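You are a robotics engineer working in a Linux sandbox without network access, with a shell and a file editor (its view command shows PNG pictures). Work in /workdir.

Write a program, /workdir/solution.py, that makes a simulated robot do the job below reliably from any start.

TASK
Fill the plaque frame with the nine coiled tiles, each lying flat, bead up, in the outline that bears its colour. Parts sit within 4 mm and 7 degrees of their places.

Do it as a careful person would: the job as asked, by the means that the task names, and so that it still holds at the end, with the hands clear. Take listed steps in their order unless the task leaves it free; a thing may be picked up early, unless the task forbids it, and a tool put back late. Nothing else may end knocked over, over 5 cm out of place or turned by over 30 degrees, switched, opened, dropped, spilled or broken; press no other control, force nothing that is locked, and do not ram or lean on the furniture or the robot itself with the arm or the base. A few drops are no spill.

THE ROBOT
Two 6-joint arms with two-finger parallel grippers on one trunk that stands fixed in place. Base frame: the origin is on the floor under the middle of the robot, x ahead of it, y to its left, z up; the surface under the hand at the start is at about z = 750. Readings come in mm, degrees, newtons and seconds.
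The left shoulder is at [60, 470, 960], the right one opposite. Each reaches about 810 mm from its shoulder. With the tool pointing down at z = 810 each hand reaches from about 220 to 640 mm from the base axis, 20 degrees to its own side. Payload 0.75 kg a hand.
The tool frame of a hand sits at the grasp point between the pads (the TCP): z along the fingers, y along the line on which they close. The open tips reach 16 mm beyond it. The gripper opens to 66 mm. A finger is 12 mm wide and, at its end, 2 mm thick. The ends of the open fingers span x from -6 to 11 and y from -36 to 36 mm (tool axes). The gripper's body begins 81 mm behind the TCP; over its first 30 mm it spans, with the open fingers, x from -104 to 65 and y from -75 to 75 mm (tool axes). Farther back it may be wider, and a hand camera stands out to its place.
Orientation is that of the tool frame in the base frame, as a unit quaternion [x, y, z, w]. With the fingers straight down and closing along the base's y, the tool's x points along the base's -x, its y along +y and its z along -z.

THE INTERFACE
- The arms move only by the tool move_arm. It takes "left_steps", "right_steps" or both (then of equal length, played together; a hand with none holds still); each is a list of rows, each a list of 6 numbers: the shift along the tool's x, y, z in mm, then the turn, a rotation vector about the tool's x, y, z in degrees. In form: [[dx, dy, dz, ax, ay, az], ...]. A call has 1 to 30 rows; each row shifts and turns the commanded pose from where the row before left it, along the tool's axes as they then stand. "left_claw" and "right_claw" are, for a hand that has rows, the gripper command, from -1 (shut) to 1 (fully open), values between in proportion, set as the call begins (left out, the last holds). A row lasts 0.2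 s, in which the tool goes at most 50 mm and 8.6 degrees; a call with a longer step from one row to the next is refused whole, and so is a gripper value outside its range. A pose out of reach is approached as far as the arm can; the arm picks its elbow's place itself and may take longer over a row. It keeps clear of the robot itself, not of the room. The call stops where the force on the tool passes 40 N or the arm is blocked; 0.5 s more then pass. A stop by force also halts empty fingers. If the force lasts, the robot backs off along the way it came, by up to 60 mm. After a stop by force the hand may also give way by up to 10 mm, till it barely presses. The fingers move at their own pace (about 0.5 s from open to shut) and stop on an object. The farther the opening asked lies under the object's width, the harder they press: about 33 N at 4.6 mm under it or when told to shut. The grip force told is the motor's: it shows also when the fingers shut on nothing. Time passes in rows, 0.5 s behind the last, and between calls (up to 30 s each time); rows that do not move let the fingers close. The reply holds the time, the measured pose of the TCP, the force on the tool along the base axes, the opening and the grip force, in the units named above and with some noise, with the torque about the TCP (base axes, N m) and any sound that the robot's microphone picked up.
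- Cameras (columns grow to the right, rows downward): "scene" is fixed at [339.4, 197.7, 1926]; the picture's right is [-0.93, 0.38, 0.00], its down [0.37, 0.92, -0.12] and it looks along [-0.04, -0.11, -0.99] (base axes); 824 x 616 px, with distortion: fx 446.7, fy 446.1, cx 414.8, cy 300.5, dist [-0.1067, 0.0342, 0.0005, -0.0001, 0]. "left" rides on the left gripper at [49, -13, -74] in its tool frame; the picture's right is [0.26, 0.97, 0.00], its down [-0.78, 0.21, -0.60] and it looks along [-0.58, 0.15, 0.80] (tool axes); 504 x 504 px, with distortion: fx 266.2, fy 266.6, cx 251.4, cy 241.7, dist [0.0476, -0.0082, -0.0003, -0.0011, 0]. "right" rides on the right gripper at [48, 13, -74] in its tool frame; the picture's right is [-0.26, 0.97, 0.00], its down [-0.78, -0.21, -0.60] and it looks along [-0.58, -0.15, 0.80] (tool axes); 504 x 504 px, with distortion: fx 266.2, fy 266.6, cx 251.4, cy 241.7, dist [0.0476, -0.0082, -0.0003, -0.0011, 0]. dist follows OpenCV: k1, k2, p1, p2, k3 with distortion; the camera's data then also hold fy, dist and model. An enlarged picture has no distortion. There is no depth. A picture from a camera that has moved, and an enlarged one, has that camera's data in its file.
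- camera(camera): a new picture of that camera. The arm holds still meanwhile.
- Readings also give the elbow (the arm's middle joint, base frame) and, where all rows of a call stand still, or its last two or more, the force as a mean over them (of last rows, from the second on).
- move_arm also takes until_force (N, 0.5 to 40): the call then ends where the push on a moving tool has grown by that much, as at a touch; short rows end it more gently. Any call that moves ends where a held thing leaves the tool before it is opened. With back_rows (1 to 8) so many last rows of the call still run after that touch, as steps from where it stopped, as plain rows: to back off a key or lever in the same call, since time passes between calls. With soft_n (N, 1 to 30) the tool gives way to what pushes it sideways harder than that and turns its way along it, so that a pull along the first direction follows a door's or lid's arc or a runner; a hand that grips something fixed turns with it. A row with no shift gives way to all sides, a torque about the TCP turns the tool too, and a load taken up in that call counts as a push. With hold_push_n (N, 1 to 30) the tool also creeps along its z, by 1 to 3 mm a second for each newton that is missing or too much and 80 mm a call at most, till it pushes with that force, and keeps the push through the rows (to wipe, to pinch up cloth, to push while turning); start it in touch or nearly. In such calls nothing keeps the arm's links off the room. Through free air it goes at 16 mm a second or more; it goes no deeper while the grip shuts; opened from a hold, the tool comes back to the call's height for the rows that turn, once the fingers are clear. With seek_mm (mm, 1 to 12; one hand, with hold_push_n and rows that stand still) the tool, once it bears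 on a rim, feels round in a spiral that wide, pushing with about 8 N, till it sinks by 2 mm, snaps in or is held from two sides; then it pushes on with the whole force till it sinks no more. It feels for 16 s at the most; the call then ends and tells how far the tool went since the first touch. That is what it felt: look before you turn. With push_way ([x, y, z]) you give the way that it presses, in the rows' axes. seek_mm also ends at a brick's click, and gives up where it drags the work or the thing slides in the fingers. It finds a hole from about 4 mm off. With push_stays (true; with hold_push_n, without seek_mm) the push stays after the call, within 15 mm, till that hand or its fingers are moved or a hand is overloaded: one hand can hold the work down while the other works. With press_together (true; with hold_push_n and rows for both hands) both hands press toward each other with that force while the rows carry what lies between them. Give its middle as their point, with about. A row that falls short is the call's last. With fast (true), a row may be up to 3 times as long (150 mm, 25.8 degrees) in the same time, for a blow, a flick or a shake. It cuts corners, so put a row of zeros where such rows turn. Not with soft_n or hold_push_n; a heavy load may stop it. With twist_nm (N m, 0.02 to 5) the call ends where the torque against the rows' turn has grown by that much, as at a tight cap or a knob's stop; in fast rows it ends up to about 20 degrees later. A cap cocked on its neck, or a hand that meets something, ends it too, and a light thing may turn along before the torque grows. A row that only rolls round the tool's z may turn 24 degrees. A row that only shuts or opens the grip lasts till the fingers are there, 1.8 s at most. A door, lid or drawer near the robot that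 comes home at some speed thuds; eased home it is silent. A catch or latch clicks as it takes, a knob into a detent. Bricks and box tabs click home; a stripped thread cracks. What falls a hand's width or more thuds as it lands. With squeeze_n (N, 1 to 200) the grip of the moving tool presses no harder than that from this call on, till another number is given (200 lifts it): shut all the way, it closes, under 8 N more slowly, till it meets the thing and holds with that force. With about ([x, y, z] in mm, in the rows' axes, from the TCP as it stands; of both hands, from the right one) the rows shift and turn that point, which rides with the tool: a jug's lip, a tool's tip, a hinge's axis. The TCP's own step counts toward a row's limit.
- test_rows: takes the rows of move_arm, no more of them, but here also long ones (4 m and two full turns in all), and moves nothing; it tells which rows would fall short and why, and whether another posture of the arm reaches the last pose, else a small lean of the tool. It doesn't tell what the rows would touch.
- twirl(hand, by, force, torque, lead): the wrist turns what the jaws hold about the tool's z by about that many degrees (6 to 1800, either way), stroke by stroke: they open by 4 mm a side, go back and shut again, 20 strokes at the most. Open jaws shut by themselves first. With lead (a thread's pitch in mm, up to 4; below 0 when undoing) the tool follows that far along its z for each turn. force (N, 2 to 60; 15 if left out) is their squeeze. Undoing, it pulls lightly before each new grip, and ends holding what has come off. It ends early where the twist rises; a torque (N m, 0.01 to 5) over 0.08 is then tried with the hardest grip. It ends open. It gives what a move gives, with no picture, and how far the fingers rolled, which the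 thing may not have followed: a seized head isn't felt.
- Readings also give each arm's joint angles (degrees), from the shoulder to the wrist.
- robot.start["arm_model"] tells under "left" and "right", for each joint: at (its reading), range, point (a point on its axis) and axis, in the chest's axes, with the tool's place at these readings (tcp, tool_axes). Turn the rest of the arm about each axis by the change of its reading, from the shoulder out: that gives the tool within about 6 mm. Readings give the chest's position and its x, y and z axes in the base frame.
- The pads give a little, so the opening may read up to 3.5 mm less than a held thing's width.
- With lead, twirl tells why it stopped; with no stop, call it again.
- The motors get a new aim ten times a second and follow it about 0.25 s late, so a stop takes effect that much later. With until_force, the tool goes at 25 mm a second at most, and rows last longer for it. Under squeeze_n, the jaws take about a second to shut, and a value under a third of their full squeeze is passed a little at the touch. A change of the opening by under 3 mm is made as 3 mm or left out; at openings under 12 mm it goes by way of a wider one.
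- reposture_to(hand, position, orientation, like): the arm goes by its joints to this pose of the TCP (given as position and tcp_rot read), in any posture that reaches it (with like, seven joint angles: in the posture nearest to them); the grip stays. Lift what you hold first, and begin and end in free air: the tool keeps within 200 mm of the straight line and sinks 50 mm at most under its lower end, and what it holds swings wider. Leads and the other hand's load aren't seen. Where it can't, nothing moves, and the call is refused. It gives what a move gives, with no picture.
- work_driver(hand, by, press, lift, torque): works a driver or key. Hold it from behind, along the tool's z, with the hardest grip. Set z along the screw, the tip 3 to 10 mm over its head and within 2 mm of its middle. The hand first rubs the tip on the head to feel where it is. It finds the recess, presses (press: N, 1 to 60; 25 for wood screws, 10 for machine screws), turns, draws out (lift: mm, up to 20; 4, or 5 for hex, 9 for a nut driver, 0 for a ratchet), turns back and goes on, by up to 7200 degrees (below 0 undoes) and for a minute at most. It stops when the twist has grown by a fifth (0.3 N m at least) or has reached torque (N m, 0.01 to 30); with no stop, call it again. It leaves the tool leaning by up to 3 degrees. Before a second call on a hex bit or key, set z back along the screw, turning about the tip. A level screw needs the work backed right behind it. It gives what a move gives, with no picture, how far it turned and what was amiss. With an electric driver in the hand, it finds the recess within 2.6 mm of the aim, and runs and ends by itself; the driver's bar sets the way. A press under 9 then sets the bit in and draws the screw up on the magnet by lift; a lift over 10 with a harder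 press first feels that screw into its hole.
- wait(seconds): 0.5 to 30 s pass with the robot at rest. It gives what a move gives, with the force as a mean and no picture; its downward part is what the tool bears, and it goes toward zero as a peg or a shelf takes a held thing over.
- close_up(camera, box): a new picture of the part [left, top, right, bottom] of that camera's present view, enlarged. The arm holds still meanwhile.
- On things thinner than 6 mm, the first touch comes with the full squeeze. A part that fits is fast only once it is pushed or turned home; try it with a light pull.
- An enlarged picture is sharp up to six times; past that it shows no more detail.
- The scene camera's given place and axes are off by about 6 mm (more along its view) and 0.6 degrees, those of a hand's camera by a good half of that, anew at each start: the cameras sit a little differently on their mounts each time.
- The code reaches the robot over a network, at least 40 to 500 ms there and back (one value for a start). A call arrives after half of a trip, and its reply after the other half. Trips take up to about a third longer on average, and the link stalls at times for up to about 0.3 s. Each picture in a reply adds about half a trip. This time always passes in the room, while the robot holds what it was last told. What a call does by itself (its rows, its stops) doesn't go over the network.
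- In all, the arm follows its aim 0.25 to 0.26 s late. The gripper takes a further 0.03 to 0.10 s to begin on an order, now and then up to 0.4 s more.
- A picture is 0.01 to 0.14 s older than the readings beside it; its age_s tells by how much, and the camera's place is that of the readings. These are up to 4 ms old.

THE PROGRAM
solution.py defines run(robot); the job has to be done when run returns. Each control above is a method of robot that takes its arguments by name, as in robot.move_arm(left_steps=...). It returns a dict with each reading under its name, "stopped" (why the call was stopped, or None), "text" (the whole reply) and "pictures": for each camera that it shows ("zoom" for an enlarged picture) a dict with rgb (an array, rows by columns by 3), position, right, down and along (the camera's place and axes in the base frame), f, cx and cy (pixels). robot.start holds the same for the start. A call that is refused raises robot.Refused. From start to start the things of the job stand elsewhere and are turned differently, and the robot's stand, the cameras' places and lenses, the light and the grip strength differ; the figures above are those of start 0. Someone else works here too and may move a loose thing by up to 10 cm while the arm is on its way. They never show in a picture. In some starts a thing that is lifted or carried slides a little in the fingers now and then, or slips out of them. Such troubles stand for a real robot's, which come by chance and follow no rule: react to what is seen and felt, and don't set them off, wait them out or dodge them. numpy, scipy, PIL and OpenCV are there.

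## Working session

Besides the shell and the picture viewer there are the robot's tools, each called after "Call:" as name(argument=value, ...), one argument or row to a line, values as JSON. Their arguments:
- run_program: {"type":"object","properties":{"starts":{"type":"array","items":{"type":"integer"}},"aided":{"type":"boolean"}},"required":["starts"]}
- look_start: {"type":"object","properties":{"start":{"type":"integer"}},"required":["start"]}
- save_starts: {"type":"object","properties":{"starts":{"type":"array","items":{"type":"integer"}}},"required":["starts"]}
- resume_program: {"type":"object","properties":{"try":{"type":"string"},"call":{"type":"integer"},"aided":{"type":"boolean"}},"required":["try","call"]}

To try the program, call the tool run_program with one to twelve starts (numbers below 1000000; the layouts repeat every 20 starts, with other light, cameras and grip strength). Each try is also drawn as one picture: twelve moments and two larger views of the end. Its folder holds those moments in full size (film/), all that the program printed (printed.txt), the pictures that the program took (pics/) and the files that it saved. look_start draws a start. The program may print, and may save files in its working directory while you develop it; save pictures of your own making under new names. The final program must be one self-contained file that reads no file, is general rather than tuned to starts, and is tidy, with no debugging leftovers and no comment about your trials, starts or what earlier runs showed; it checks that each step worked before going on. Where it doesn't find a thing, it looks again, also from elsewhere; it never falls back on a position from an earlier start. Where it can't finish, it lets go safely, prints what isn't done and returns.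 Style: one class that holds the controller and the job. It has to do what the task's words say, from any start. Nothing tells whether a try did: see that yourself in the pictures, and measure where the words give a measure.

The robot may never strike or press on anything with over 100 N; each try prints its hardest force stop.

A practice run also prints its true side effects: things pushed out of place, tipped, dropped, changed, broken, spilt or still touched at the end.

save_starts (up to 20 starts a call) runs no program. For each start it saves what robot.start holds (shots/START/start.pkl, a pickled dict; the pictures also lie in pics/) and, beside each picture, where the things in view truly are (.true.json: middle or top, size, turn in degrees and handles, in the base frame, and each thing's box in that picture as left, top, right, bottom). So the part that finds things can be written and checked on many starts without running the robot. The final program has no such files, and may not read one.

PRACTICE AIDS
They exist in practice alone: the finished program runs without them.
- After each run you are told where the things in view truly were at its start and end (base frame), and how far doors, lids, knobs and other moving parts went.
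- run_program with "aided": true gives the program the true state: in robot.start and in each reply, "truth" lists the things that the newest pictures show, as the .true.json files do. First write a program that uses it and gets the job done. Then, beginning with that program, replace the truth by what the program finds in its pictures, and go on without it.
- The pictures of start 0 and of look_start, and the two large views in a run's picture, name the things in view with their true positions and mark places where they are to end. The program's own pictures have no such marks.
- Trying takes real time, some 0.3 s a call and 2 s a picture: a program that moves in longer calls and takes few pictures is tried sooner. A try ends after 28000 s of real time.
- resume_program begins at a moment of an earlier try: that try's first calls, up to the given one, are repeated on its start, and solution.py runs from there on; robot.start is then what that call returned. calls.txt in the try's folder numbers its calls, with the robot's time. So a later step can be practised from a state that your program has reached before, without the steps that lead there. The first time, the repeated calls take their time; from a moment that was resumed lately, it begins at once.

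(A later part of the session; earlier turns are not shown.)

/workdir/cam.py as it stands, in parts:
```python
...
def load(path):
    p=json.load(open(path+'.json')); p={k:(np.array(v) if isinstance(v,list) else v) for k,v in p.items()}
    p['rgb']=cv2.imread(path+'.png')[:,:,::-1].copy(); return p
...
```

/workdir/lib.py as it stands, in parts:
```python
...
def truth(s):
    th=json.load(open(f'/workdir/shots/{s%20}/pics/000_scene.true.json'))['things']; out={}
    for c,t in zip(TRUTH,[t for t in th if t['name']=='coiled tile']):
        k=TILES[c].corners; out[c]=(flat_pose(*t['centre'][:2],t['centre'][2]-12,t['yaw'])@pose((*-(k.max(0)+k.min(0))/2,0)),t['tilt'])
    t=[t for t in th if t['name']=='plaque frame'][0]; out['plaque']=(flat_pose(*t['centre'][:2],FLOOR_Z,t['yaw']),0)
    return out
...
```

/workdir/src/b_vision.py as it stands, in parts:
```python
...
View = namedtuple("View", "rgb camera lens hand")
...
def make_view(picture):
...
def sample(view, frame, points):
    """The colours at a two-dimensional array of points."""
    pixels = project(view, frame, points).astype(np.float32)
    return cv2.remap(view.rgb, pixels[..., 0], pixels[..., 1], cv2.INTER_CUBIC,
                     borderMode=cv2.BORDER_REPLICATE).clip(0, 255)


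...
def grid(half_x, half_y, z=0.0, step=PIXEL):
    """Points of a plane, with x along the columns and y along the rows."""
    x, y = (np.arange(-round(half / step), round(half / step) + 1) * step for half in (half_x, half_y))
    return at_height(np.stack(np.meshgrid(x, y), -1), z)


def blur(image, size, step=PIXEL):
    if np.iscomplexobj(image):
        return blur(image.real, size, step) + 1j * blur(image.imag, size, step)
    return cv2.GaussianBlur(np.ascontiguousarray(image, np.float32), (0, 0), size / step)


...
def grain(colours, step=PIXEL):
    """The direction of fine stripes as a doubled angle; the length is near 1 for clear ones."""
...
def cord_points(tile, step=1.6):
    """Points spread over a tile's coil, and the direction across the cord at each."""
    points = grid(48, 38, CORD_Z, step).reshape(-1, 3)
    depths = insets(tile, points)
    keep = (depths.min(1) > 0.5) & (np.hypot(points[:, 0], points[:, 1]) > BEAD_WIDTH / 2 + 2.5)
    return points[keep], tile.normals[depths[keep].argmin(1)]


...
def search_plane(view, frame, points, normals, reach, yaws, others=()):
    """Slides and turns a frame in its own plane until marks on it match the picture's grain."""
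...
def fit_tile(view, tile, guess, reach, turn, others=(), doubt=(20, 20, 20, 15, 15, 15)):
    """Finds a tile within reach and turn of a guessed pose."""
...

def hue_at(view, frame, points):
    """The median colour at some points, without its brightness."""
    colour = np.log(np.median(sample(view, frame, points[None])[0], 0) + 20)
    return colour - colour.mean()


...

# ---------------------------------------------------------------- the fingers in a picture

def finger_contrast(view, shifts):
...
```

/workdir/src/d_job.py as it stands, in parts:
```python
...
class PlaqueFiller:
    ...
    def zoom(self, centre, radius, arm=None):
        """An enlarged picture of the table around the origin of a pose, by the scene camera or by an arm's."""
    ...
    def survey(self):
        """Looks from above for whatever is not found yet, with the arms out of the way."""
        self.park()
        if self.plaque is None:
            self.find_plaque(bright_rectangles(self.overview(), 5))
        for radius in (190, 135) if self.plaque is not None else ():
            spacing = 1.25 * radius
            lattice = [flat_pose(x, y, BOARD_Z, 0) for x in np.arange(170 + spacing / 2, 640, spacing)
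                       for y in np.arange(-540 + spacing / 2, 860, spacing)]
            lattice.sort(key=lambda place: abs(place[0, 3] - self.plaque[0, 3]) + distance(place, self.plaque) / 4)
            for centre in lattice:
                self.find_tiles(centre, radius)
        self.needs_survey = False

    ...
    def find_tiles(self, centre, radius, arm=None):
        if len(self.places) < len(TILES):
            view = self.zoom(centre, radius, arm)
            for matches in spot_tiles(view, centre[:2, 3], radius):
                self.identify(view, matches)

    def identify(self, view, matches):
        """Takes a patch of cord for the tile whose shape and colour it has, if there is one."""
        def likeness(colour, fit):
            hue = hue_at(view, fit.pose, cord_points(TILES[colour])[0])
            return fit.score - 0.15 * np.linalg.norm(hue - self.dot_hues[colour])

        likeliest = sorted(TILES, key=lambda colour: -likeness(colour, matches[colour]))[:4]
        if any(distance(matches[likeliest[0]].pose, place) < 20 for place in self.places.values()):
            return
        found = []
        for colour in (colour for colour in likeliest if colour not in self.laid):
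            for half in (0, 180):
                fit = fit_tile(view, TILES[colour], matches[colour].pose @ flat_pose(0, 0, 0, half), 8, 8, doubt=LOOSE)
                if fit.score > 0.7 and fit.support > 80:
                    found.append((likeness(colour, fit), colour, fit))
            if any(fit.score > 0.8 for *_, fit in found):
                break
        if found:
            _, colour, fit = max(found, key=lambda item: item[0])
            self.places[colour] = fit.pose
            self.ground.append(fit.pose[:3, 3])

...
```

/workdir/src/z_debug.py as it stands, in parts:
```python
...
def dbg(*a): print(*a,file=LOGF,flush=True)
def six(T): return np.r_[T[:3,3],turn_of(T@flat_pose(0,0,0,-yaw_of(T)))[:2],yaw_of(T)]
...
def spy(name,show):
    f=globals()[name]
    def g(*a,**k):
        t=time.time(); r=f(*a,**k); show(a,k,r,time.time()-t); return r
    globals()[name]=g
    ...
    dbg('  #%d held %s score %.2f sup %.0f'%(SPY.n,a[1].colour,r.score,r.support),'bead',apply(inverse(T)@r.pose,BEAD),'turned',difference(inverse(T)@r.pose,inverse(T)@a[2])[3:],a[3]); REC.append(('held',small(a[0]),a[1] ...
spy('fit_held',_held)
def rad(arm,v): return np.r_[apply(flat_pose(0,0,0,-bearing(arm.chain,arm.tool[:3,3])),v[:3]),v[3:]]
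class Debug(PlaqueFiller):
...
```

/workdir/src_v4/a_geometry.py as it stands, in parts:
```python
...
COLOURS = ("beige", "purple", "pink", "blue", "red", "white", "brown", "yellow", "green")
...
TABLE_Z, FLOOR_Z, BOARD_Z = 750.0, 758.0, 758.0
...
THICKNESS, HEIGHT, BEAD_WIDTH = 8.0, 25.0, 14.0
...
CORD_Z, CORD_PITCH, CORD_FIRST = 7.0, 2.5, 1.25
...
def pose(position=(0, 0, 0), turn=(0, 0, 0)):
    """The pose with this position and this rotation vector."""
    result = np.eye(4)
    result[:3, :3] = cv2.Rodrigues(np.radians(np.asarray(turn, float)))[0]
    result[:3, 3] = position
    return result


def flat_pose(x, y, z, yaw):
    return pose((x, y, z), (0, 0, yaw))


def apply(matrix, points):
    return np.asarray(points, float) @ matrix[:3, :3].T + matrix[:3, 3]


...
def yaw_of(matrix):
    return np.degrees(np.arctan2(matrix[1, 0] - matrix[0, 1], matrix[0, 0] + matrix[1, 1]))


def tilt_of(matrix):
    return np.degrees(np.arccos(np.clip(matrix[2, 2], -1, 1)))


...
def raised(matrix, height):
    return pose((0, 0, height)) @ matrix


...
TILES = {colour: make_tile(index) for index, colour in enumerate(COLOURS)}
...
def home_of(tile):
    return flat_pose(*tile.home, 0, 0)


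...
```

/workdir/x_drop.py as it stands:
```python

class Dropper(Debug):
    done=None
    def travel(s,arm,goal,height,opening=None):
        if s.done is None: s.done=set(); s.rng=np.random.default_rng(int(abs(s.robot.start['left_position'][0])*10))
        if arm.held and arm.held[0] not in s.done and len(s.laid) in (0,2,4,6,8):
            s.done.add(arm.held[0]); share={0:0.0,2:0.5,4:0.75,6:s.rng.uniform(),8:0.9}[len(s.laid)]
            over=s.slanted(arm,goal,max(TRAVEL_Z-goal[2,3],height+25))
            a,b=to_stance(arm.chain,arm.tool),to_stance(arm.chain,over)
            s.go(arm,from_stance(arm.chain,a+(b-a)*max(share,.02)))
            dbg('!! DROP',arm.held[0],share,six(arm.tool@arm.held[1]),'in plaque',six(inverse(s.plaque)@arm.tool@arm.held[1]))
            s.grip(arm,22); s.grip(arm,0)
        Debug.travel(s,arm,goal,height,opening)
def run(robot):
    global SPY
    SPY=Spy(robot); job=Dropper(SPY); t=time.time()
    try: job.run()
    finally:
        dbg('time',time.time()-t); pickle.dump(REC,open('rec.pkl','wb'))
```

```bash
cd /workdir && grep -h 'DROP' runs/024*/debug.txt; n=$(grep -n 'DROP red' runs/024_start13/debug.txt | cut -d: -f1); tail -n +$n runs/024_start13/debug.txt | cut -c1-170 | head -70; ls runs/024_start13/pics | tail -70 | grep png | tr '\n' ' '
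```

```text
!! DROP green 0.0 [426.4  361.99 825.45   2.44  -0.04 -58.14] in plaque [-170.42  109.83   67.45    0.03    2.44   32.18]
!! DROP pink 0.5 [385.47 326.31 829.     0.68  -0.   -94.69] in plaque [-134.56   69.97   71.      0.      0.68   -4.73]
!! DROP purple 0.75 [349.06 153.15 822.46   1.4    0.19 -74.71] in plaque [39.92 33.3  64.46 -0.19  1.4  15.23]
!! DROP yellow 0.7868945071320592 [250.87 -20.95 828.2   -0.16  -0.44  36.08] in plaque [216.06 -65.09  70.2    0.44  -0.16 125.77]
!! DROP red 0.9 [328.12 235.56 827.47   0.41   0.45 -94.62] in plaque [-40.1   13.54  69.47  -0.45   0.41  -4.94]
!! DROP green 0.0 [ 368.2   378.73  827.46    2.1    -0.86 -101.43] in plaque [-192.2     6.47   69.46    0.82    2.12  -10.49]
!! DROP beige 0.5 [ 325.36  375.56  822.76    0.1    -2.05 -148.61] in plaque [-191.54  -37.31   64.76    2.04    0.15  -57.24]
!! DROP purple 0.75 [ 368.83  138.5   821.01    2.81   -0.21 -119.41] in plaque [ 45.53  13.02  63.01   0.16   2.81 -28.44]
!! DROP white 0.8438648197314725 [278.82 -10.75 829.54  -0.97   0.23  38.54] in plaque [196.23 -74.44  71.54  -0.22  -0.98 129.53]
!! DROP red 0.9 [365.46 234.81 826.89   1.06   0.69 -75.69] in plaque [-50.64  10.37  68.89  -0.7    1.05  15.15]
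!! DROP blue 0.9 [367.53 254.38 831.08   0.21   0.38 -91.18] in plaque [-70.29  11.97  73.08  -0.39   0.2   -0.33]
!! DROP red 0.9 [328.12 235.56 827.47   0.41   0.45 -94.62] in plaque [-40.1   13.54  69.47  -0.45   0.41  -4.94]
   grip 22 22.2 [ 0.31 -0.39  0.09  0.01  0.16  0.  ]
#445 SETBACK <run_path>.Setback: the red tile slipped out of the fingers
   grip 38.0 37.8 [-0.1  -0.08 -0.1  -0.23  0.09 -0.08]
  search_plaque 0.82 [0. 0. 0. 0. 0. 0.]
  #451 plaque score 0.96 sup 112 [314.79 195.38 758.01   0.06   0.05 -89.69] moved [-0.    0.    0.01  0.06  0.05 -0.01]
  #451 fit_tile green score 0.90 sup 128 [268.91 134.   758.    -0.    -0.   -90.33] moved [ 0.01 -0.01  0.   -0.   -0.    0.01]
  #451 fit_tile beige score 0.68 sup 147 [362.28 255.23 757.99  -0.     0.01 -89.73] moved [-0.08  0.01 -0.01 -0.    0.01 -0.06]
  #451 fit_tile pink score 0.82 sup 139 [362.58 131.05 757.99  -0.     0.01 -89.53] moved [ 0.01  0.   -0.01 -0.    0.01  0.  ]
  #451 fit_tile purple score 0.71 sup 129 [359.65 194.16 758.    -0.     0.   -89.65] moved [-0.03 -0.01 -0.   -0.    0.    0.26]
  #451 fit_tile blue score 0.67 sup 127 [314.13 257.89 758.    -0.     0.   -89.95] moved [-0.08  0.01 -0.   -0.    0.   -0.03]
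  #451 fit_tile brown score 0.88 sup 148 [270.4  259.79 757.99  -0.     0.   -90.32] moved [-0.03  0.   -0.01 -0.    0.   -0.02]
  #451 fit_tile yellow score 0.90 sup 147 [265.97 193.64 758.     0.    -0.   -89.68] moved [-0.   -0.01 -0.    0.   -0.    0.01]
  #451 fit_tile white score 0.85 sup 150 [314.03 132.82 757.99  -0.     0.   -89.58] moved [ 0.01 -0.   -0.01 -0.    0.    0.01]
   PLQ [-0. -0. -0.]
#489 LAID {'green': [0.6, -0.6, -0.6], 'beige': [-0.7, 1.1, -0.0], 'pink': [1.0, 0.9, 0.2], 'purple': [1.7, 0.9, 0.0], 'blue': [-1.0, -0.6, -0.3], 'brown': [-0.6, -0.8, -
  true [310.0, 244.0, 770.0] -90.0 0 [758.0, 783.0]
  true [310.0, 244.0, 770.0] -90.0 0 [758.0, 783.0]
  true [310.0, 244.0, 770.0] -90.0 0 [758.0, 783.0]
  true [310.0, 244.0, 770.0] -90.0 0 [758.0, 783.0]
  true [330.0, 226.0, 789.0] -92.0 37 [757.0, 821.0]
  true [330.0, 226.0, 789.0] -92.0 37 [757.0, 821.0]
  true [269.0, 125.0, 770.0] -90.0 0 [758.0, 783.0]
  true [312.0, 125.0, 771.0] -89.0 0 [758.0, 783.0]
  true [269.0, 125.0, 770.0] -90.0 0 [758.0, 783.0]
  true [269.0, 125.0, 770.0] -90.0 0 [758.0, 783.0]
  true [269.0, 125.0, 770.0] -90.0 0 [758.0, 783.0]
  true [269.0, 125.0, 770.0] -90.0 0 [758.0, 783.0]
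  true [269.0, 125.0, 770.0] -90.0 0 [758.0, 783.0]
  true [269.0, 125.0, 770.0] -90.0 0 [758.0, 783.0]
  search_plaque 0.82 [0. 0. 0. 0. 0. 0.]
  #529 plaque score 0.96 sup 112 [314.79 195.39 758.02   0.06   0.05 -89.69] moved [-0.01  0.    0.02  0.06  0.05 -0.  ]
  #529 fit_tile green score 0.90 sup 128 [268.91 134.   758.    -0.    -0.   -90.33] moved [ 0.01 -0.    0.   -0.   -0.    0.01]
  #529 fit_tile beige score 0.68 sup 147 [362.28 255.23 757.99  -0.     0.01 -89.73] moved [ 0.01  0.   -0.01 -0.    0.01  0.  ]
  #529 fit_tile pink score 0.82 sup 139 [362.58 131.05 757.99  -0.     0.01 -89.52] moved [ 0.01 -0.   -0.01 -0.    0.01  0.01]
  #529 fit_tile purple score 0.71 sup 129 [359.65 194.16 758.    -0.     0.   -89.64] moved [ 0.01  0.   -0.   -0.    0.    0.  ]
  #529 fit_tile blue score 0.67 sup 127 [314.13 257.89 758.    -0.     0.   -89.95] moved [ 0.01 -0.   -0.   -0.    0.    0.  ]
  #529 fit_tile brown score 0.88 sup 148 [270.41 259.79 757.99  -0.     0.   -90.32] moved [ 0.01 -0.01 -0.01 -0.    0.   -0.  ]
  #529 fit_tile yellow score 0.90 sup 147 [265.97 193.64 758.     0.    -0.   -89.68] moved [ 0.01 -0.01 -0.    0.   -0.    0.  ]
  #529 fit_tile white score 0.85 sup 150 [314.03 132.82 757.99  -0.     0.   -89.57] moved [ 0.01 -0.   -0.01 -0.    0.    0.01]
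   PLQ [-0. -0. -0.]
#565 LAID {'green': [0.7, -0.6, -0.6], 'beige': [-0.7, 1.1, -0.0], 'pink': [1.0, 1.0, 0.2], 'purple': [1.7, 1.0, 0.0], 'blue': [-1.0, -0.6, -0.3], 'brown': [-0.6, -0.7, -
  true [310.0, 244.0, 770.0] -90.0 0 [758.0, 783.0]
  true [310.0, 244.0, 770.0] -90.0 0 [758.0, 783.0]
  true [310.0, 244.0, 770.0] -90.0 0 [758.0, 783.0]
  true [310.0, 244.0, 770.0] -90.0 0 [758.0, 783.0]
  true [330.0, 226.0, 789.0] -92.0 37 [757.0, 821.0]
  true [330.0, 226.0, 789.0] -92.0 37 [757.0, 821.0]
  true [312.0, 125.0, 771.0] -89.0 0 [758.0, 783.0]
  true [312.0, 125.0, 771.0] -89.0 0 [758.0, 783.0]
  true [269.0, 125.0, 770.0] -90.0 0 [758.0, 783.0]
  true [269.0, 125.0, 770.0] -90.0 0 [758.0, 783.0]
  true [269.0, 125.0, 770.0] -90.0 0 [758.0, 783.0]
  true [269.0, 125.0, 770.0] -90.0 0 [758.0, 783.0]
  true [269.0, 125.0, 770.0] -90.0 0 [758.0, 783.0]
  true [269.0, 125.0, 770.0] -90.0 0 [758.0, 783.0]
  search_plaque 0.82 [0. 0. 0. 0. 0. 0.]
  #605 plaque score 0.96 sup 112 [314.79 195.38 758.02   0.06   0.05 -89.69] moved [ 0.   -0.    0.02  0.06  0.05  0.  ]
  #605 fit_tile green score 0.90 sup 128 [268.91 134.   758.    -0.    -0.   -90.33] moved [-0.  0.  0. -0. -0. -0.]
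  #605 fit_tile beige score 0.68 sup 147 [362.28 255.23 757.99  -0.     0.01 -89.73] moved [ 0.    0.   -0.01 -0.    0.01 -0.  ]
  #605 fit_tile pink score 0.82 sup 139 [362.58 131.05 757.99  -0.     0.01 -89.52] moved [-0.    0.   -0.01 -0.    0.01 -0.  ]
  #605 fit_tile purple score 0.71 sup 129 [359.65 194.17 758.    -0.     0.   -89.64] moved [-0.  0. -0. -0.  0. -0.]
  #605 fit_tile blue score 0.67 sup 127 [314.13 257.89 758.    -0.     0.   -89.95] moved [ 0.  0. -0. -0.  0. -0.]
  #605 fit_tile brown score 0.88 sup 148 [270.41 259.79 757.99  -0.     0.   -90.32] moved [ 0.    0.   -0.01 -0.    0.   -0.  ]
  #605 fit_tile yellow score 0.90 sup 147 [265.97 193.64 758.     0.    -0.   -89.68] moved [ 0.  0. -0.  0. -0. -0.]
  #605 fit_tile white score 0.85 sup 150 [314.03 132.82 757.99  -0.     0.   -89.57] moved [-0.    0.   -0.01 -0.    0.   -0.  ]
   PLQ [0. 0. 0.]
#641 LAID {'green': [0.7, -0.6, -0.6], 'beige': [-0.7, 1.1, -0.0], 'pink': [1.0, 1.0, 0.2], 'purple': [1.7, 1.0, 0.0], 'blue': [-1.0, -0.6, -0.3], 'brown': [-0.6, -0.7, -
  true [310.0, 244.0, 770.0] -90.0 0 [758.0, 783.0]
  true [310.0, 244.0, 770.0] -90.0 0 [758.0, 783.0]
740_zoom.png 741_zoom.png 742_zoom.png 743_zoom.png 744_zoom.png 745_zoom.png 746_zoom.png 747_zoom.png 748_zoom.png 749_zoom.png 750_zoom.png 751_zoom.png 752_zoom.png 753_zoom.png 754_zoom.png 755_zoom.png 756_zoom.png 758_zoom.png 759_zoom.png 760_zoom.png 761_zoom.png 762_zoom.png 763_zoom.png 764_zoom.png 765_zoom.png 766_zoom.png 767_zoom.png 768_zoom.png 769_zoom.png 770_zoom.png 771_zoom.png 772_zoom.png 775_left.png 776_zoom.png 778_zoom.png 
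```

View /workdir/runs/024_start13/film.png

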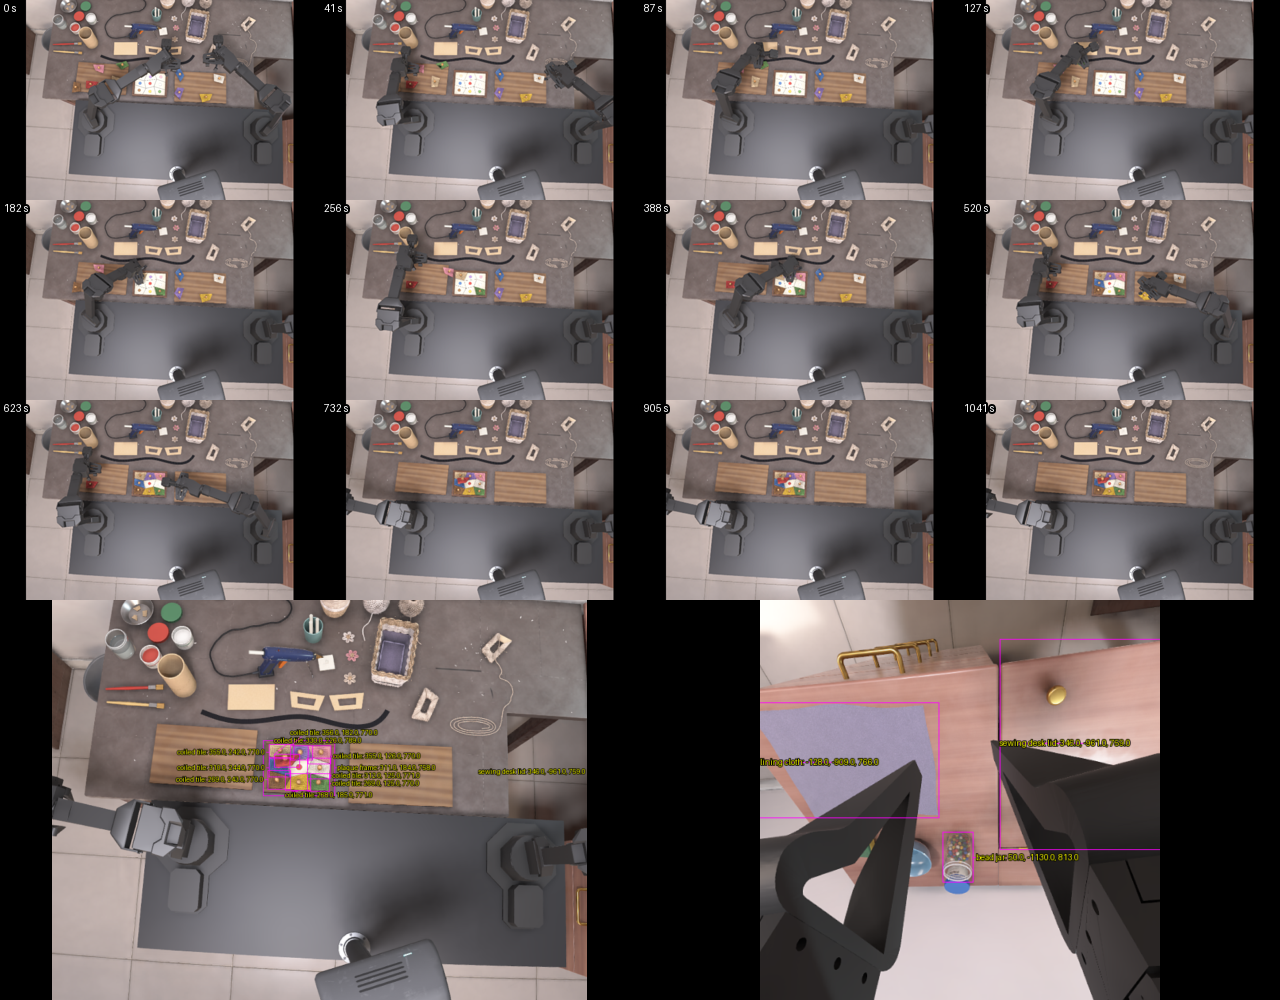

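```bash
cd /workdir && cat cam.py | head -30; ls runs/024_start13/pics | grep png | awk -F_ '$1>470' | tr '\n' ' ' | cut -c1-1500; sed -n '449,452p;489,500p' runs/024_start13/calls.txt | cut -c1-150
```

```text
import numpy as np, cv2, json, pickle
def project(p,P):
    d=np.asarray(P,float)-p['position']
    z=d@p['along']; x=d@p['right']/z; y=d@p['down']/z
    k=p.get('dist')
    if k is not None:
        r2=x*x+y*y; s=1+k[0]*r2+k[1]*r2*r2
        x,y=x*s+2*k[2]*x*y+k[3]*(r2+2*x*x), y*s+k[2]*(r2+2*y*y)+2*k[3]*x*y
    return np.stack([x*p['f']+p['cx'],y*p.get('fy',p['f'])+p['cy']],-1)
def load(path):
    p=json.load(open(path+'.json')); p={k:(np.array(v) if isinstance(v,list) else v) for k,v in p.items()}
    p['rgb']=cv2.imread(path+'.png')[:,:,::-1].copy(); return p
def rect(p,c,yaw,z,hw,hh,res):
    u,v=np.meshgrid(np.arange(-hw,hw,res),-np.arange(-hh,hh,res))
    a=np.radians(yaw); P=np.stack([c[0]+u*np.cos(a)-v*np.sin(a),c[1]+u*np.sin(a)+v*np.cos(a),0*u+z],-1)
    m=project(p,P).astype(np.float32)
    return cv2.remap(p['rgb'],m[...,0],m[...,1],cv2.INTER_CUBIC)
477_left.png 479_zoom.png 482_left.png 485_left.png 499_zoom.png 502_zoom.png 503_zoom.png 504_zoom.png 505_zoom.png 506_zoom.png 507_zoom.png 508_zoom.png 509_zoom.png 510_zoom.png 512_zoom.png 513_zoom.png 514_zoom.png 515_zoom.png 516_zoom.png 517_zoom.png 518_zoom.png 519_zoom.png 520_zoom.png 521_zoom.png 522_zoom.png 523_zoom.png 524_zoom.png 525_zoom.png 526_zoom.png 527_zoom.png 528_zoom.png 529_zoom.png 530_zoom.png 531_zoom.png 532_zoom.png 533_zoom.png 534_zoom.png 535_zoom.png 536_zoom.png 537_zoom.png 538_zoom.png 541_left.png 542_zoom.png 543_left.png 544_zoom.png 546_left.png 547_zoom.png 548_left.png 549_zoom.png 551_left.png 552_zoom.png 553_left.png 554_zoom.png 557_left.png 558_zoom.png 559_left.png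 560_zoom.png 564_right.png 565_zoom.png 566_right.png 567_zoom.png 569_right.png 570_zoom.png 571_right.png 572_zoom.png 574_right.png 575_zoom.png 576_right.png 577_zoom.png 579_zoom.png 580_zoom.png 581_zoom.png 582_zoom.png 583_zoom.png 584_zoom.png 585_zoom.png 586_zoom.png 587_zoom.png 589_zoom.png 590_zoom.png 591_zoom.png 592_zoom.png 593_zoom.png 594_zoom.png 595_zoom.png 596_zoom.png 597_zoom.png 598_zoom.png 599_zoom.png 600_zoom.png 601_zoom.png 602_zoom.png 603_zoom.png 604_zoom.png 605_zoom.png 606_zoom.png 607_zoom.png 608_zoom.png 609_zoom.png 610_zoom.png 611_zoom.png 612_zoom.png 613_zoom.png 614_zoom.png 615_zoom.png 616_zoom.png 619_left.png 620_zoom.png 621_left.png 622_zoom.png 624_left.png 625_zoom.png 626_left.png 627_zoom.png 629_left.png
449 704.3 s reposture_to
450 705.1 s move_arm
451 705.2 s close_up
452 713.8 s move_arm
489 756.0 s close_up
490 760.1 s move_arm
491 761.9 s move_arm
492 762.0 s camera
493 762.2 s close_up
494 762.4 s camera
495 762.6 s close_up
496 764.7 s move_arm
497 764.8 s camera
498 765.0 s close_up
499 765.2 s camera
500 765.4 s close_up
```

```bash
cd /workdir/runs/024_start13/pics && python3 -c "
import cv2,numpy as np
ims=[cv2.imread(f+'_zoom.png') for f in ('502','552','558','776')]
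cv2.imwrite('/workdir/v1.png',np.hstack([cv2.resize(i,(int(i.shape[1]*450/i.shape[0]),450)) for i in ims])); print([i.shape for i in ims])"
```

```text
[(613, 824, 3), (504, 504, 3), (504, 504, 3), (504, 504, 3)]
```

View /workdir/v1.png

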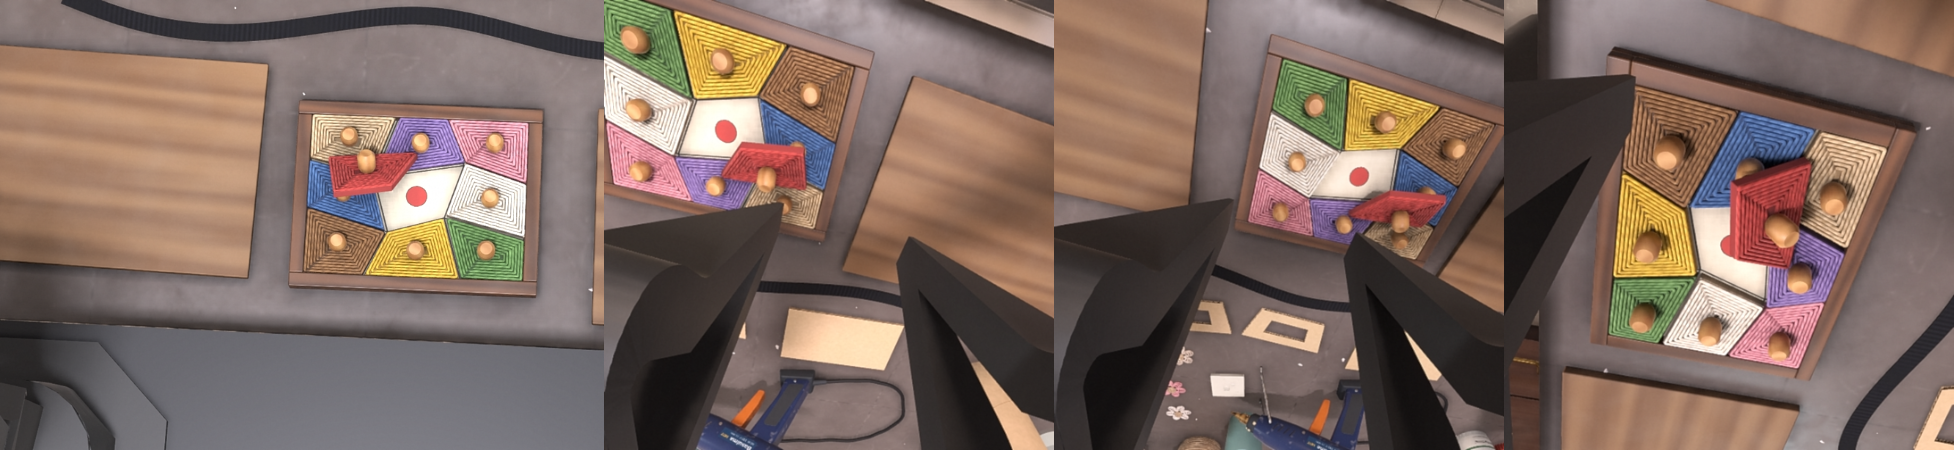

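```bash
cd /workdir && cat > t47.py <<'E'
from lib import *
import cam,sys
def hues(colours):
    c=np.log(colours+20); return c-c.mean(-1,keepdims=True)
def find_leaning(view,tile,hue,centre,half):
    step=0.6
    plane=grid(half,half,22.0,step); colours=sample(view,centre,plane)
    like=np.exp(-(np.linalg.norm(hues(blur(colours,2,step))-hue,axis=-1)/0.25)**2)*np.abs(grain(colours,step))
    spot=plane.reshape(-1,3)[blur(like,10,step).argmax()]
    print(' spot',apply(centre,spot))
    g=[]
    for lean in (20,40):
        for way in np.radians(range(0,360,45)):
            fr=centre@pose(spot,lean*np.array([np.cos(way),np.sin(way),0]))@pose((0,0,-CORD_Z))
            g.append(search_plane(view,fr,*cord_points(tile,2.4),15,range(0,360,8)))
    g.sort(key=lambda a:-a[1]); out=[]
    for p,s in g[:6]:
        f=fit_tile(view,tile,p,5,8,doubt=(20,20,8,15,15,15)); out.append(f)
        print('  %.2f'%s,p[:3,2],'%.0f'%yaw_of(p),'-> %.2f %.0f'%(f.score,f.support),f.pose[:3,3],f.pose[:3,2],'%.0f %.0f'%(tilt_of(f.pose),yaw_of(f.pose)))
    return max(out,key=lambda f:f.score)
d='runs/024_start13/pics/'
T=truth(13)
v0=make_view(cam.load(d+'499_zoom'))
for n in ('499','502','552','558','776'):
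    v=make_view(cam.load(d+n+'_zoom')); t=time.time()
    print(n); find_leaning(v,TILES['red'],hues(np.array([185,60,65.])),flat_pose(314,190,758,0),130); print(time.time()-t)
E
python3 t47.py
```

```text
499
 spot [332.6 220.  780. ]
  0.42 [ 0.64 -0.    0.77] -88 -> 0.65 137 [329.76 237.83 778.22] [0.6  0.05 0.8 ] 37 -95
  0.41 [ 0.34 -0.    0.94] -96 -> 0.65 137 [329.65 237.79 778.64] [0.6  0.05 0.8 ] 37 -95
  0.39 [ 0.24 -0.24  0.94] -96 -> 0.65 137 [329.18 237.6  780.59] [0.6  0.05 0.79] 37 -95
  0.37 [ 0.45 -0.45  0.77] -88 -> 0.33 137 [330.74 238.79 781.36] [ 0.56 -0.06  0.83] 34 -96
  0.37 [-0.64  0.    0.77] -96 -> 0.52 134 [340.44 239.5  779.14] [-0.89 -0.17  0.42] 65 -98
  0.34 [ 0.   -0.34  0.94] -72 -> 0.27 141 [303.67 205.07 765.76] [-0.08 -0.45  0.89] 27 -87
4.138304948806763
502
 spot [332.  221.8 780. ]
  0.44 [ 0.34 -0.    0.94] -96 -> 0.60 137 [330.09 238.06 777.18] [0.6  0.04 0.8 ] 37 -95
  0.43 [ 0.24 -0.24  0.94] -96 -> 0.21 140 [331.08 238.68 776.81] [ 0.25 -0.08  0.97] 15 -95
  0.42 [ 0.64 -0.    0.77] -88 -> 0.60 137 [330.24 238.12 776.57] [0.6  0.04 0.8 ] 37 -95
  0.41 [ 0.45 -0.45  0.77] -88 -> 0.20 140 [329.73 238.34 782.12] [ 0.25 -0.11  0.96] 16 -95
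  0.40 [-0.64  0.    0.77] -104 -> 0.43 133 [341.91 239.99 774.06] [-0.87 -0.13  0.47] 62 -99
  0.36 [0.24 0.24 0.94] -104 -> 0.59 137 [330.47 238.2  775.64] [0.6  0.04 0.8 ] 37 -95
4.116321802139282
552
 spot [319.4 218.2 780. ]
  0.37 [ 0.   -0.34  0.94] -72 -> 0.21 141 [295.09 198.11 777.99] [-0.02 -0.06  1.  ] 4 -88
  0.37 [ 0.34 -0.    0.94] -96 -> 0.43 137 [318.31 233.24 779.65] [0.61 0.06 0.79] 38 -93
  0.37 [ 0.64 -0.    0.77] -88 -> 0.47 137 [318.16 233.08 779.58] [0.62 0.07 0.78] 39 -93
  0.36 [-0.24  0.24  0.94] -80 -> 0.21 146 [295.87 196.14 782.08] [-0.17  0.23  0.96] 17 -88
  0.35 [ 0.24 -0.24  0.94] -72 -> 0.28 141 [290.85 200.95 785.61] [ 0.   -0.07  1.  ] 4 -88
  0.35 [-0.24 -0.24  0.94] -72 -> 0.22 144 [293.95 197.67 770.38] [-0.21  0.03  0.98] 12 -87
4.016667127609253
558
 spot [311.  249.4 780. ]
  0.51 [-0.45  0.45  0.77] 64 -> 0.18 135 [301.6  246.47 778.84] [-0.39  0.1   0.92] 24 67
  0.50 [-0.34  0.    0.94] 72 -> 0.19 136 [301.58 246.03 770.55] [-0.29  0.07  0.96] 17 67
  0.49 [-0.24  0.24  0.94] 64 -> 0.19 135 [300.96 243.69 774.5 ] [-0.31  0.1   0.95] 19 67
  0.48 [-0.64  0.    0.77] 72 -> 0.17 137 [303.22 252.4  769.15] [-0.36  0.02  0.93] 21 67
  0.46 [-0.24 -0.24  0.94] 72 -> 0.20 136 [299.01 248.39 769.9 ] [-0.17  0.04  0.98] 10 67
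  0.44 [ 0.   -0.64  0.77] 80 -> 0.20 141 [297.18 250.45 771.86] [-0.01 -0.69  0.72] 44 71
4.057987451553345
776
 spot [322.4 241.6 780. ]
  0.64 [ 0.64 -0.    0.77] -88 -> 0.74 129 [326.25 228.75 778.41] [0.62 0.08 0.78] 39 -93
  0.59 [ 0.34 -0.    0.94] -88 -> 0.74 129 [326.24 228.84 778.55] [0.62 0.08 0.78] 39 -93
  0.52 [0.24 0.24 0.94] -88 -> 0.74 129 [326.22 228.94 778.69] [0.62 0.08 0.78] 39 -93
  0.49 [ 0.45 -0.45  0.77] -88 -> 0.74 129 [326.23 228.87 778.58] [0.62 0.08 0.78] 39 -93
  0.48 [ 0.24 -0.24  0.94] -72 -> 0.74 129 [326.23 228.92 778.65] [0.62 0.08 0.78] 39 -93
  0.48 [-0.45  0.45  0.77] -104 -> 0.20 136 [314.5  256.95 781.64] [-0.29  0.81  0.51] 59 -110
3.909714460372925
```

```bash
cd /workdir && cat > t48.py <<'E'
from lib import *
import cam,sys
for run in ('023_start30','023_start37','024_start13'):
    REC=pickle.load(open(f'runs/{run}/rec.pkl','rb'))
    fs=sorted(glob.glob(f'runs/{run}/pics/*zoom.png'),key=lambda f:int(f.split('/')[-1].split('_')[0]))
    def view_for(rec):
        n,camera,lens,hand=rec[1]
        for f in fs:
            p=json.load(open(f[:-4]+'.json'))
            if abs(p['f']-lens[0])<.01 and abs(p['cx']-lens[2])<.01 and abs(p['cy']-lens[3])<.01: return View(cam.load(f[:-4])['rgb'].astype(np.float32),camera,lens,None)
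    r=[r for r in REC if r[0]=='plaque'][1]; v=view_for(r); P=r[6][0]
    dots={c:hue_at(v,P@home_of(t),grid(3,3,0.,1.).reshape(-1,3)) for c,t in TILES.items()}
    seen={}
    for r in REC:
        if r[0]=='tile' and r[1][3] is None and r[6][1]>.8 and r[2] not in seen:
            seen[r[2]]=hue_at(view_for(r),r[6][0],cord_points(TILES[r[2]])[0])
    for c in seen: print(run,c,dots[c],seen[c],'%.2f'%np.linalg.norm(dots[c]-seen[c]))
E
python3 t48.py
```

```text
023_start30 green [ 0.02  0.19 -0.21] [ 0.02  0.2  -0.22] 0.02
023_start30 beige [ 0.16  0.01 -0.17] [ 0.2   0.01 -0.21] 0.05
023_start30 purple [ 0.04 -0.16  0.12] [ 0.03 -0.17  0.14] 0.02
023_start30 blue [-0.22 -0.02  0.24] [-0.22 -0.04  0.26] 0.03
023_start30 pink [ 0.22 -0.13 -0.08] [ 0.27 -0.16 -0.11] 0.06
023_start30 brown [ 0.29 -0.   -0.28] [ 0.29 -0.01 -0.28] 0.01
023_start30 red [ 0.54 -0.25 -0.29] [ 0.54 -0.25 -0.29] 0.00
023_start30 yellow [ 0.37  0.17 -0.54] [ 0.42  0.17 -0.59] 0.06
023_start30 white [ 0.05 -0.   -0.05] [ 0.09 -0.   -0.09] 0.06
023_start37 blue [-0.22 -0.02  0.24] [-0.23 -0.02  0.25] 0.02
023_start37 green [ 0.01  0.18 -0.19] [ 0.    0.19 -0.19] 0.01
023_start37 beige [ 0.14  0.02 -0.16] [ 0.18  0.02 -0.2 ] 0.05
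023_start37 pink [ 0.19 -0.12 -0.08] [ 0.24 -0.14 -0.1 ] 0.06
023_start37 yellow [ 0.33  0.17 -0.49] [ 0.37  0.16 -0.53] 0.06
023_start37 white [ 0.03  0.01 -0.04] [ 0.05  0.01 -0.06] 0.03
023_start37 purple [ 0.02 -0.14  0.13] [ 0.02 -0.16  0.14] 0.02
023_start37 brown [ 0.25  0.01 -0.26] [ 0.27  0.   -0.27] 0.02
023_start37 red [ 0.5  -0.22 -0.27] [ 0.5  -0.23 -0.28] 0.01
024_start13 green [-0.02  0.2  -0.18] [-0.02  0.21 -0.19] 0.02
024_start13 beige [ 0.04  0.04 -0.09] [ 0.14  0.02 -0.16] 0.12
024_start13 blue [-0.27 -0.02  0.29] [-0.27 -0.02  0.3 ] 0.01
024_start13 purple [-0.   -0.15  0.15] [-0.02 -0.17  0.19] 0.04
024_start13 pink [ 0.07 -0.07  0.  ] [ 0.2  -0.14 -0.06] 0.16
024_start13 red [ 0.5  -0.24 -0.26] [ 0.51 -0.25 -0.26] 0.01
024_start13 brown [ 0.24  0.01 -0.26] [ 0.26 -0.01 -0.25] 0.03
024_start13 white [ 0. -0.  0.] [ 0.02  0.   -0.02] 0.03
024_start13 yellow [ 0.24  0.22 -0.46] [ 0.35  0.18 -0.53] 0.13
```

```bash
cd /workdir && python3 - <<'E'
p='src/b_vision.py'; s=open(p).read()
s=s.replace('''def hue_at(view, frame, points):
    """The median colour at some points, without its brightness."""
    colour = np.log(np.median(sample(view, frame, points[None])[0], 0) + 20)
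    return colour - colour.mean()
''','''def hue_of(colours):
    """Colours without their brightness."""
    levels = np.log(colours + 20)
    return levels - levels.mean(-1, keepdims=True)


def hue_at(view, frame, points):
    return hue_of(np.median(sample(view, frame, points[None])[0], 0))
''')
s=s.replace('''# ---------------------------------------------------------------- the fingers in a picture
''','''def fit_leaning(view, tile, hues, centre, half):
    """Finds a tile that leans steeply on something, at the place that shows most cord of its hue."""
    step, frame = 0.6, flat_pose(*centre, BOARD_Z, 0)
    plane = grid(half, half, HEIGHT, step)
    colours = sample(view, frame, plane)
    misses = np.linalg.norm(hue_of(blur(colours, 2, step))[..., None, :] - [hues[name] for name in COLOURS], axis=-1)
    cord = (misses.argmin(-1) == COLOURS.index(tile.colour)) * np.abs(grain(colours, step))
    spot = plane.reshape(-1, 3)[blur(cord, 10, step).argmax()]
    leans = [lean * np.array([np.cos(way), np.sin(way), 0]) for lean in (20, 40) for way in np.arange(8) * np.pi / 4]
    guesses = [search_plane(view, raised(frame, -CORD_Z) @ pose(spot, lean), *cord_points(tile, 2.4), 15, range(0, 360, 8))
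               for lean in leans]
    fits = [fit_tile(view, tile, guess, 5, 8, doubt=(20, 20, 8, 15, 15, 15))
            for guess, _ in sorted(guesses, key=lambda item: -item[1])[:8]]
    return max(fits, key=lambda fit: fit.score - (tilt_of(fit.pose) > 55))


# ---------------------------------------------------------------- the fingers in a picture
''')
open(p,'w').write(s)
p='src/d_job.py'; s=open(p).read()
s=s.replace('''        for radius in (190, 135) if self.plaque is not None else ():
            spacing''','''        searches = ((self.find_tiles, 190), (self.find_tiles, 135), (self.find_leaning, 135))
        for search, radius in searches if self.plaque is not None else ():
            spacing''')
s=s.replace('''            for centre in lattice:
                self.find_tiles(centre, radius)
''','''            for centre in lattice:
                search(centre, radius)
''')
s=s.replace('''    def identify(self''','''    def find_leaning(self, centre, radius):
        for colour in COLOURS:
            if colour not in self.places:
                fit = fit_leaning(self.zoom(centre, radius), TILES[colour], self.dot_hues, centre[:2, 3], radius)
                apart = all(np.linalg.norm((fit.pose - place)[:3, 3]) > 12 for place in self.places.values())
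                if fit.score > 0.5 and fit.support > 80 and tilt_of(fit.pose) > 8 and apart:
                    self.places[colour] = fit.pose

    def identify(self''')
open(p,'w').write(s)
p='src/z_debug.py'; s=open(p).read()
s=s.replace("spy('fit_held',_held)","spy('fit_held',_held)\nspy('fit_leaning',lambda a,k,r,t: dbg('  LEAN %s %.2f %.0f tilt %.0f'%(a[1].colour,r.score,r.support,tilt_of(r.pose)),six(r.pose),'%.1fs'%t))")
open(p,'w').write(s)
s=open('x_drop.py').read()
s=s.replace("len(s.laid) in (0,2,4,6,8):","len(s.laid) in (3,4,5,6,7,8) and arm.name=='left':").replace("share={0:0.0,2:0.5,4:0.75,6:s.rng.uniform(),8:0.9}[len(s.laid)]","share=s.rng.uniform(.75,.95)")
open('x_drop.py','w').write(s)
E
./build.sh x_drop.py
```

```text
1648 solution.py
```

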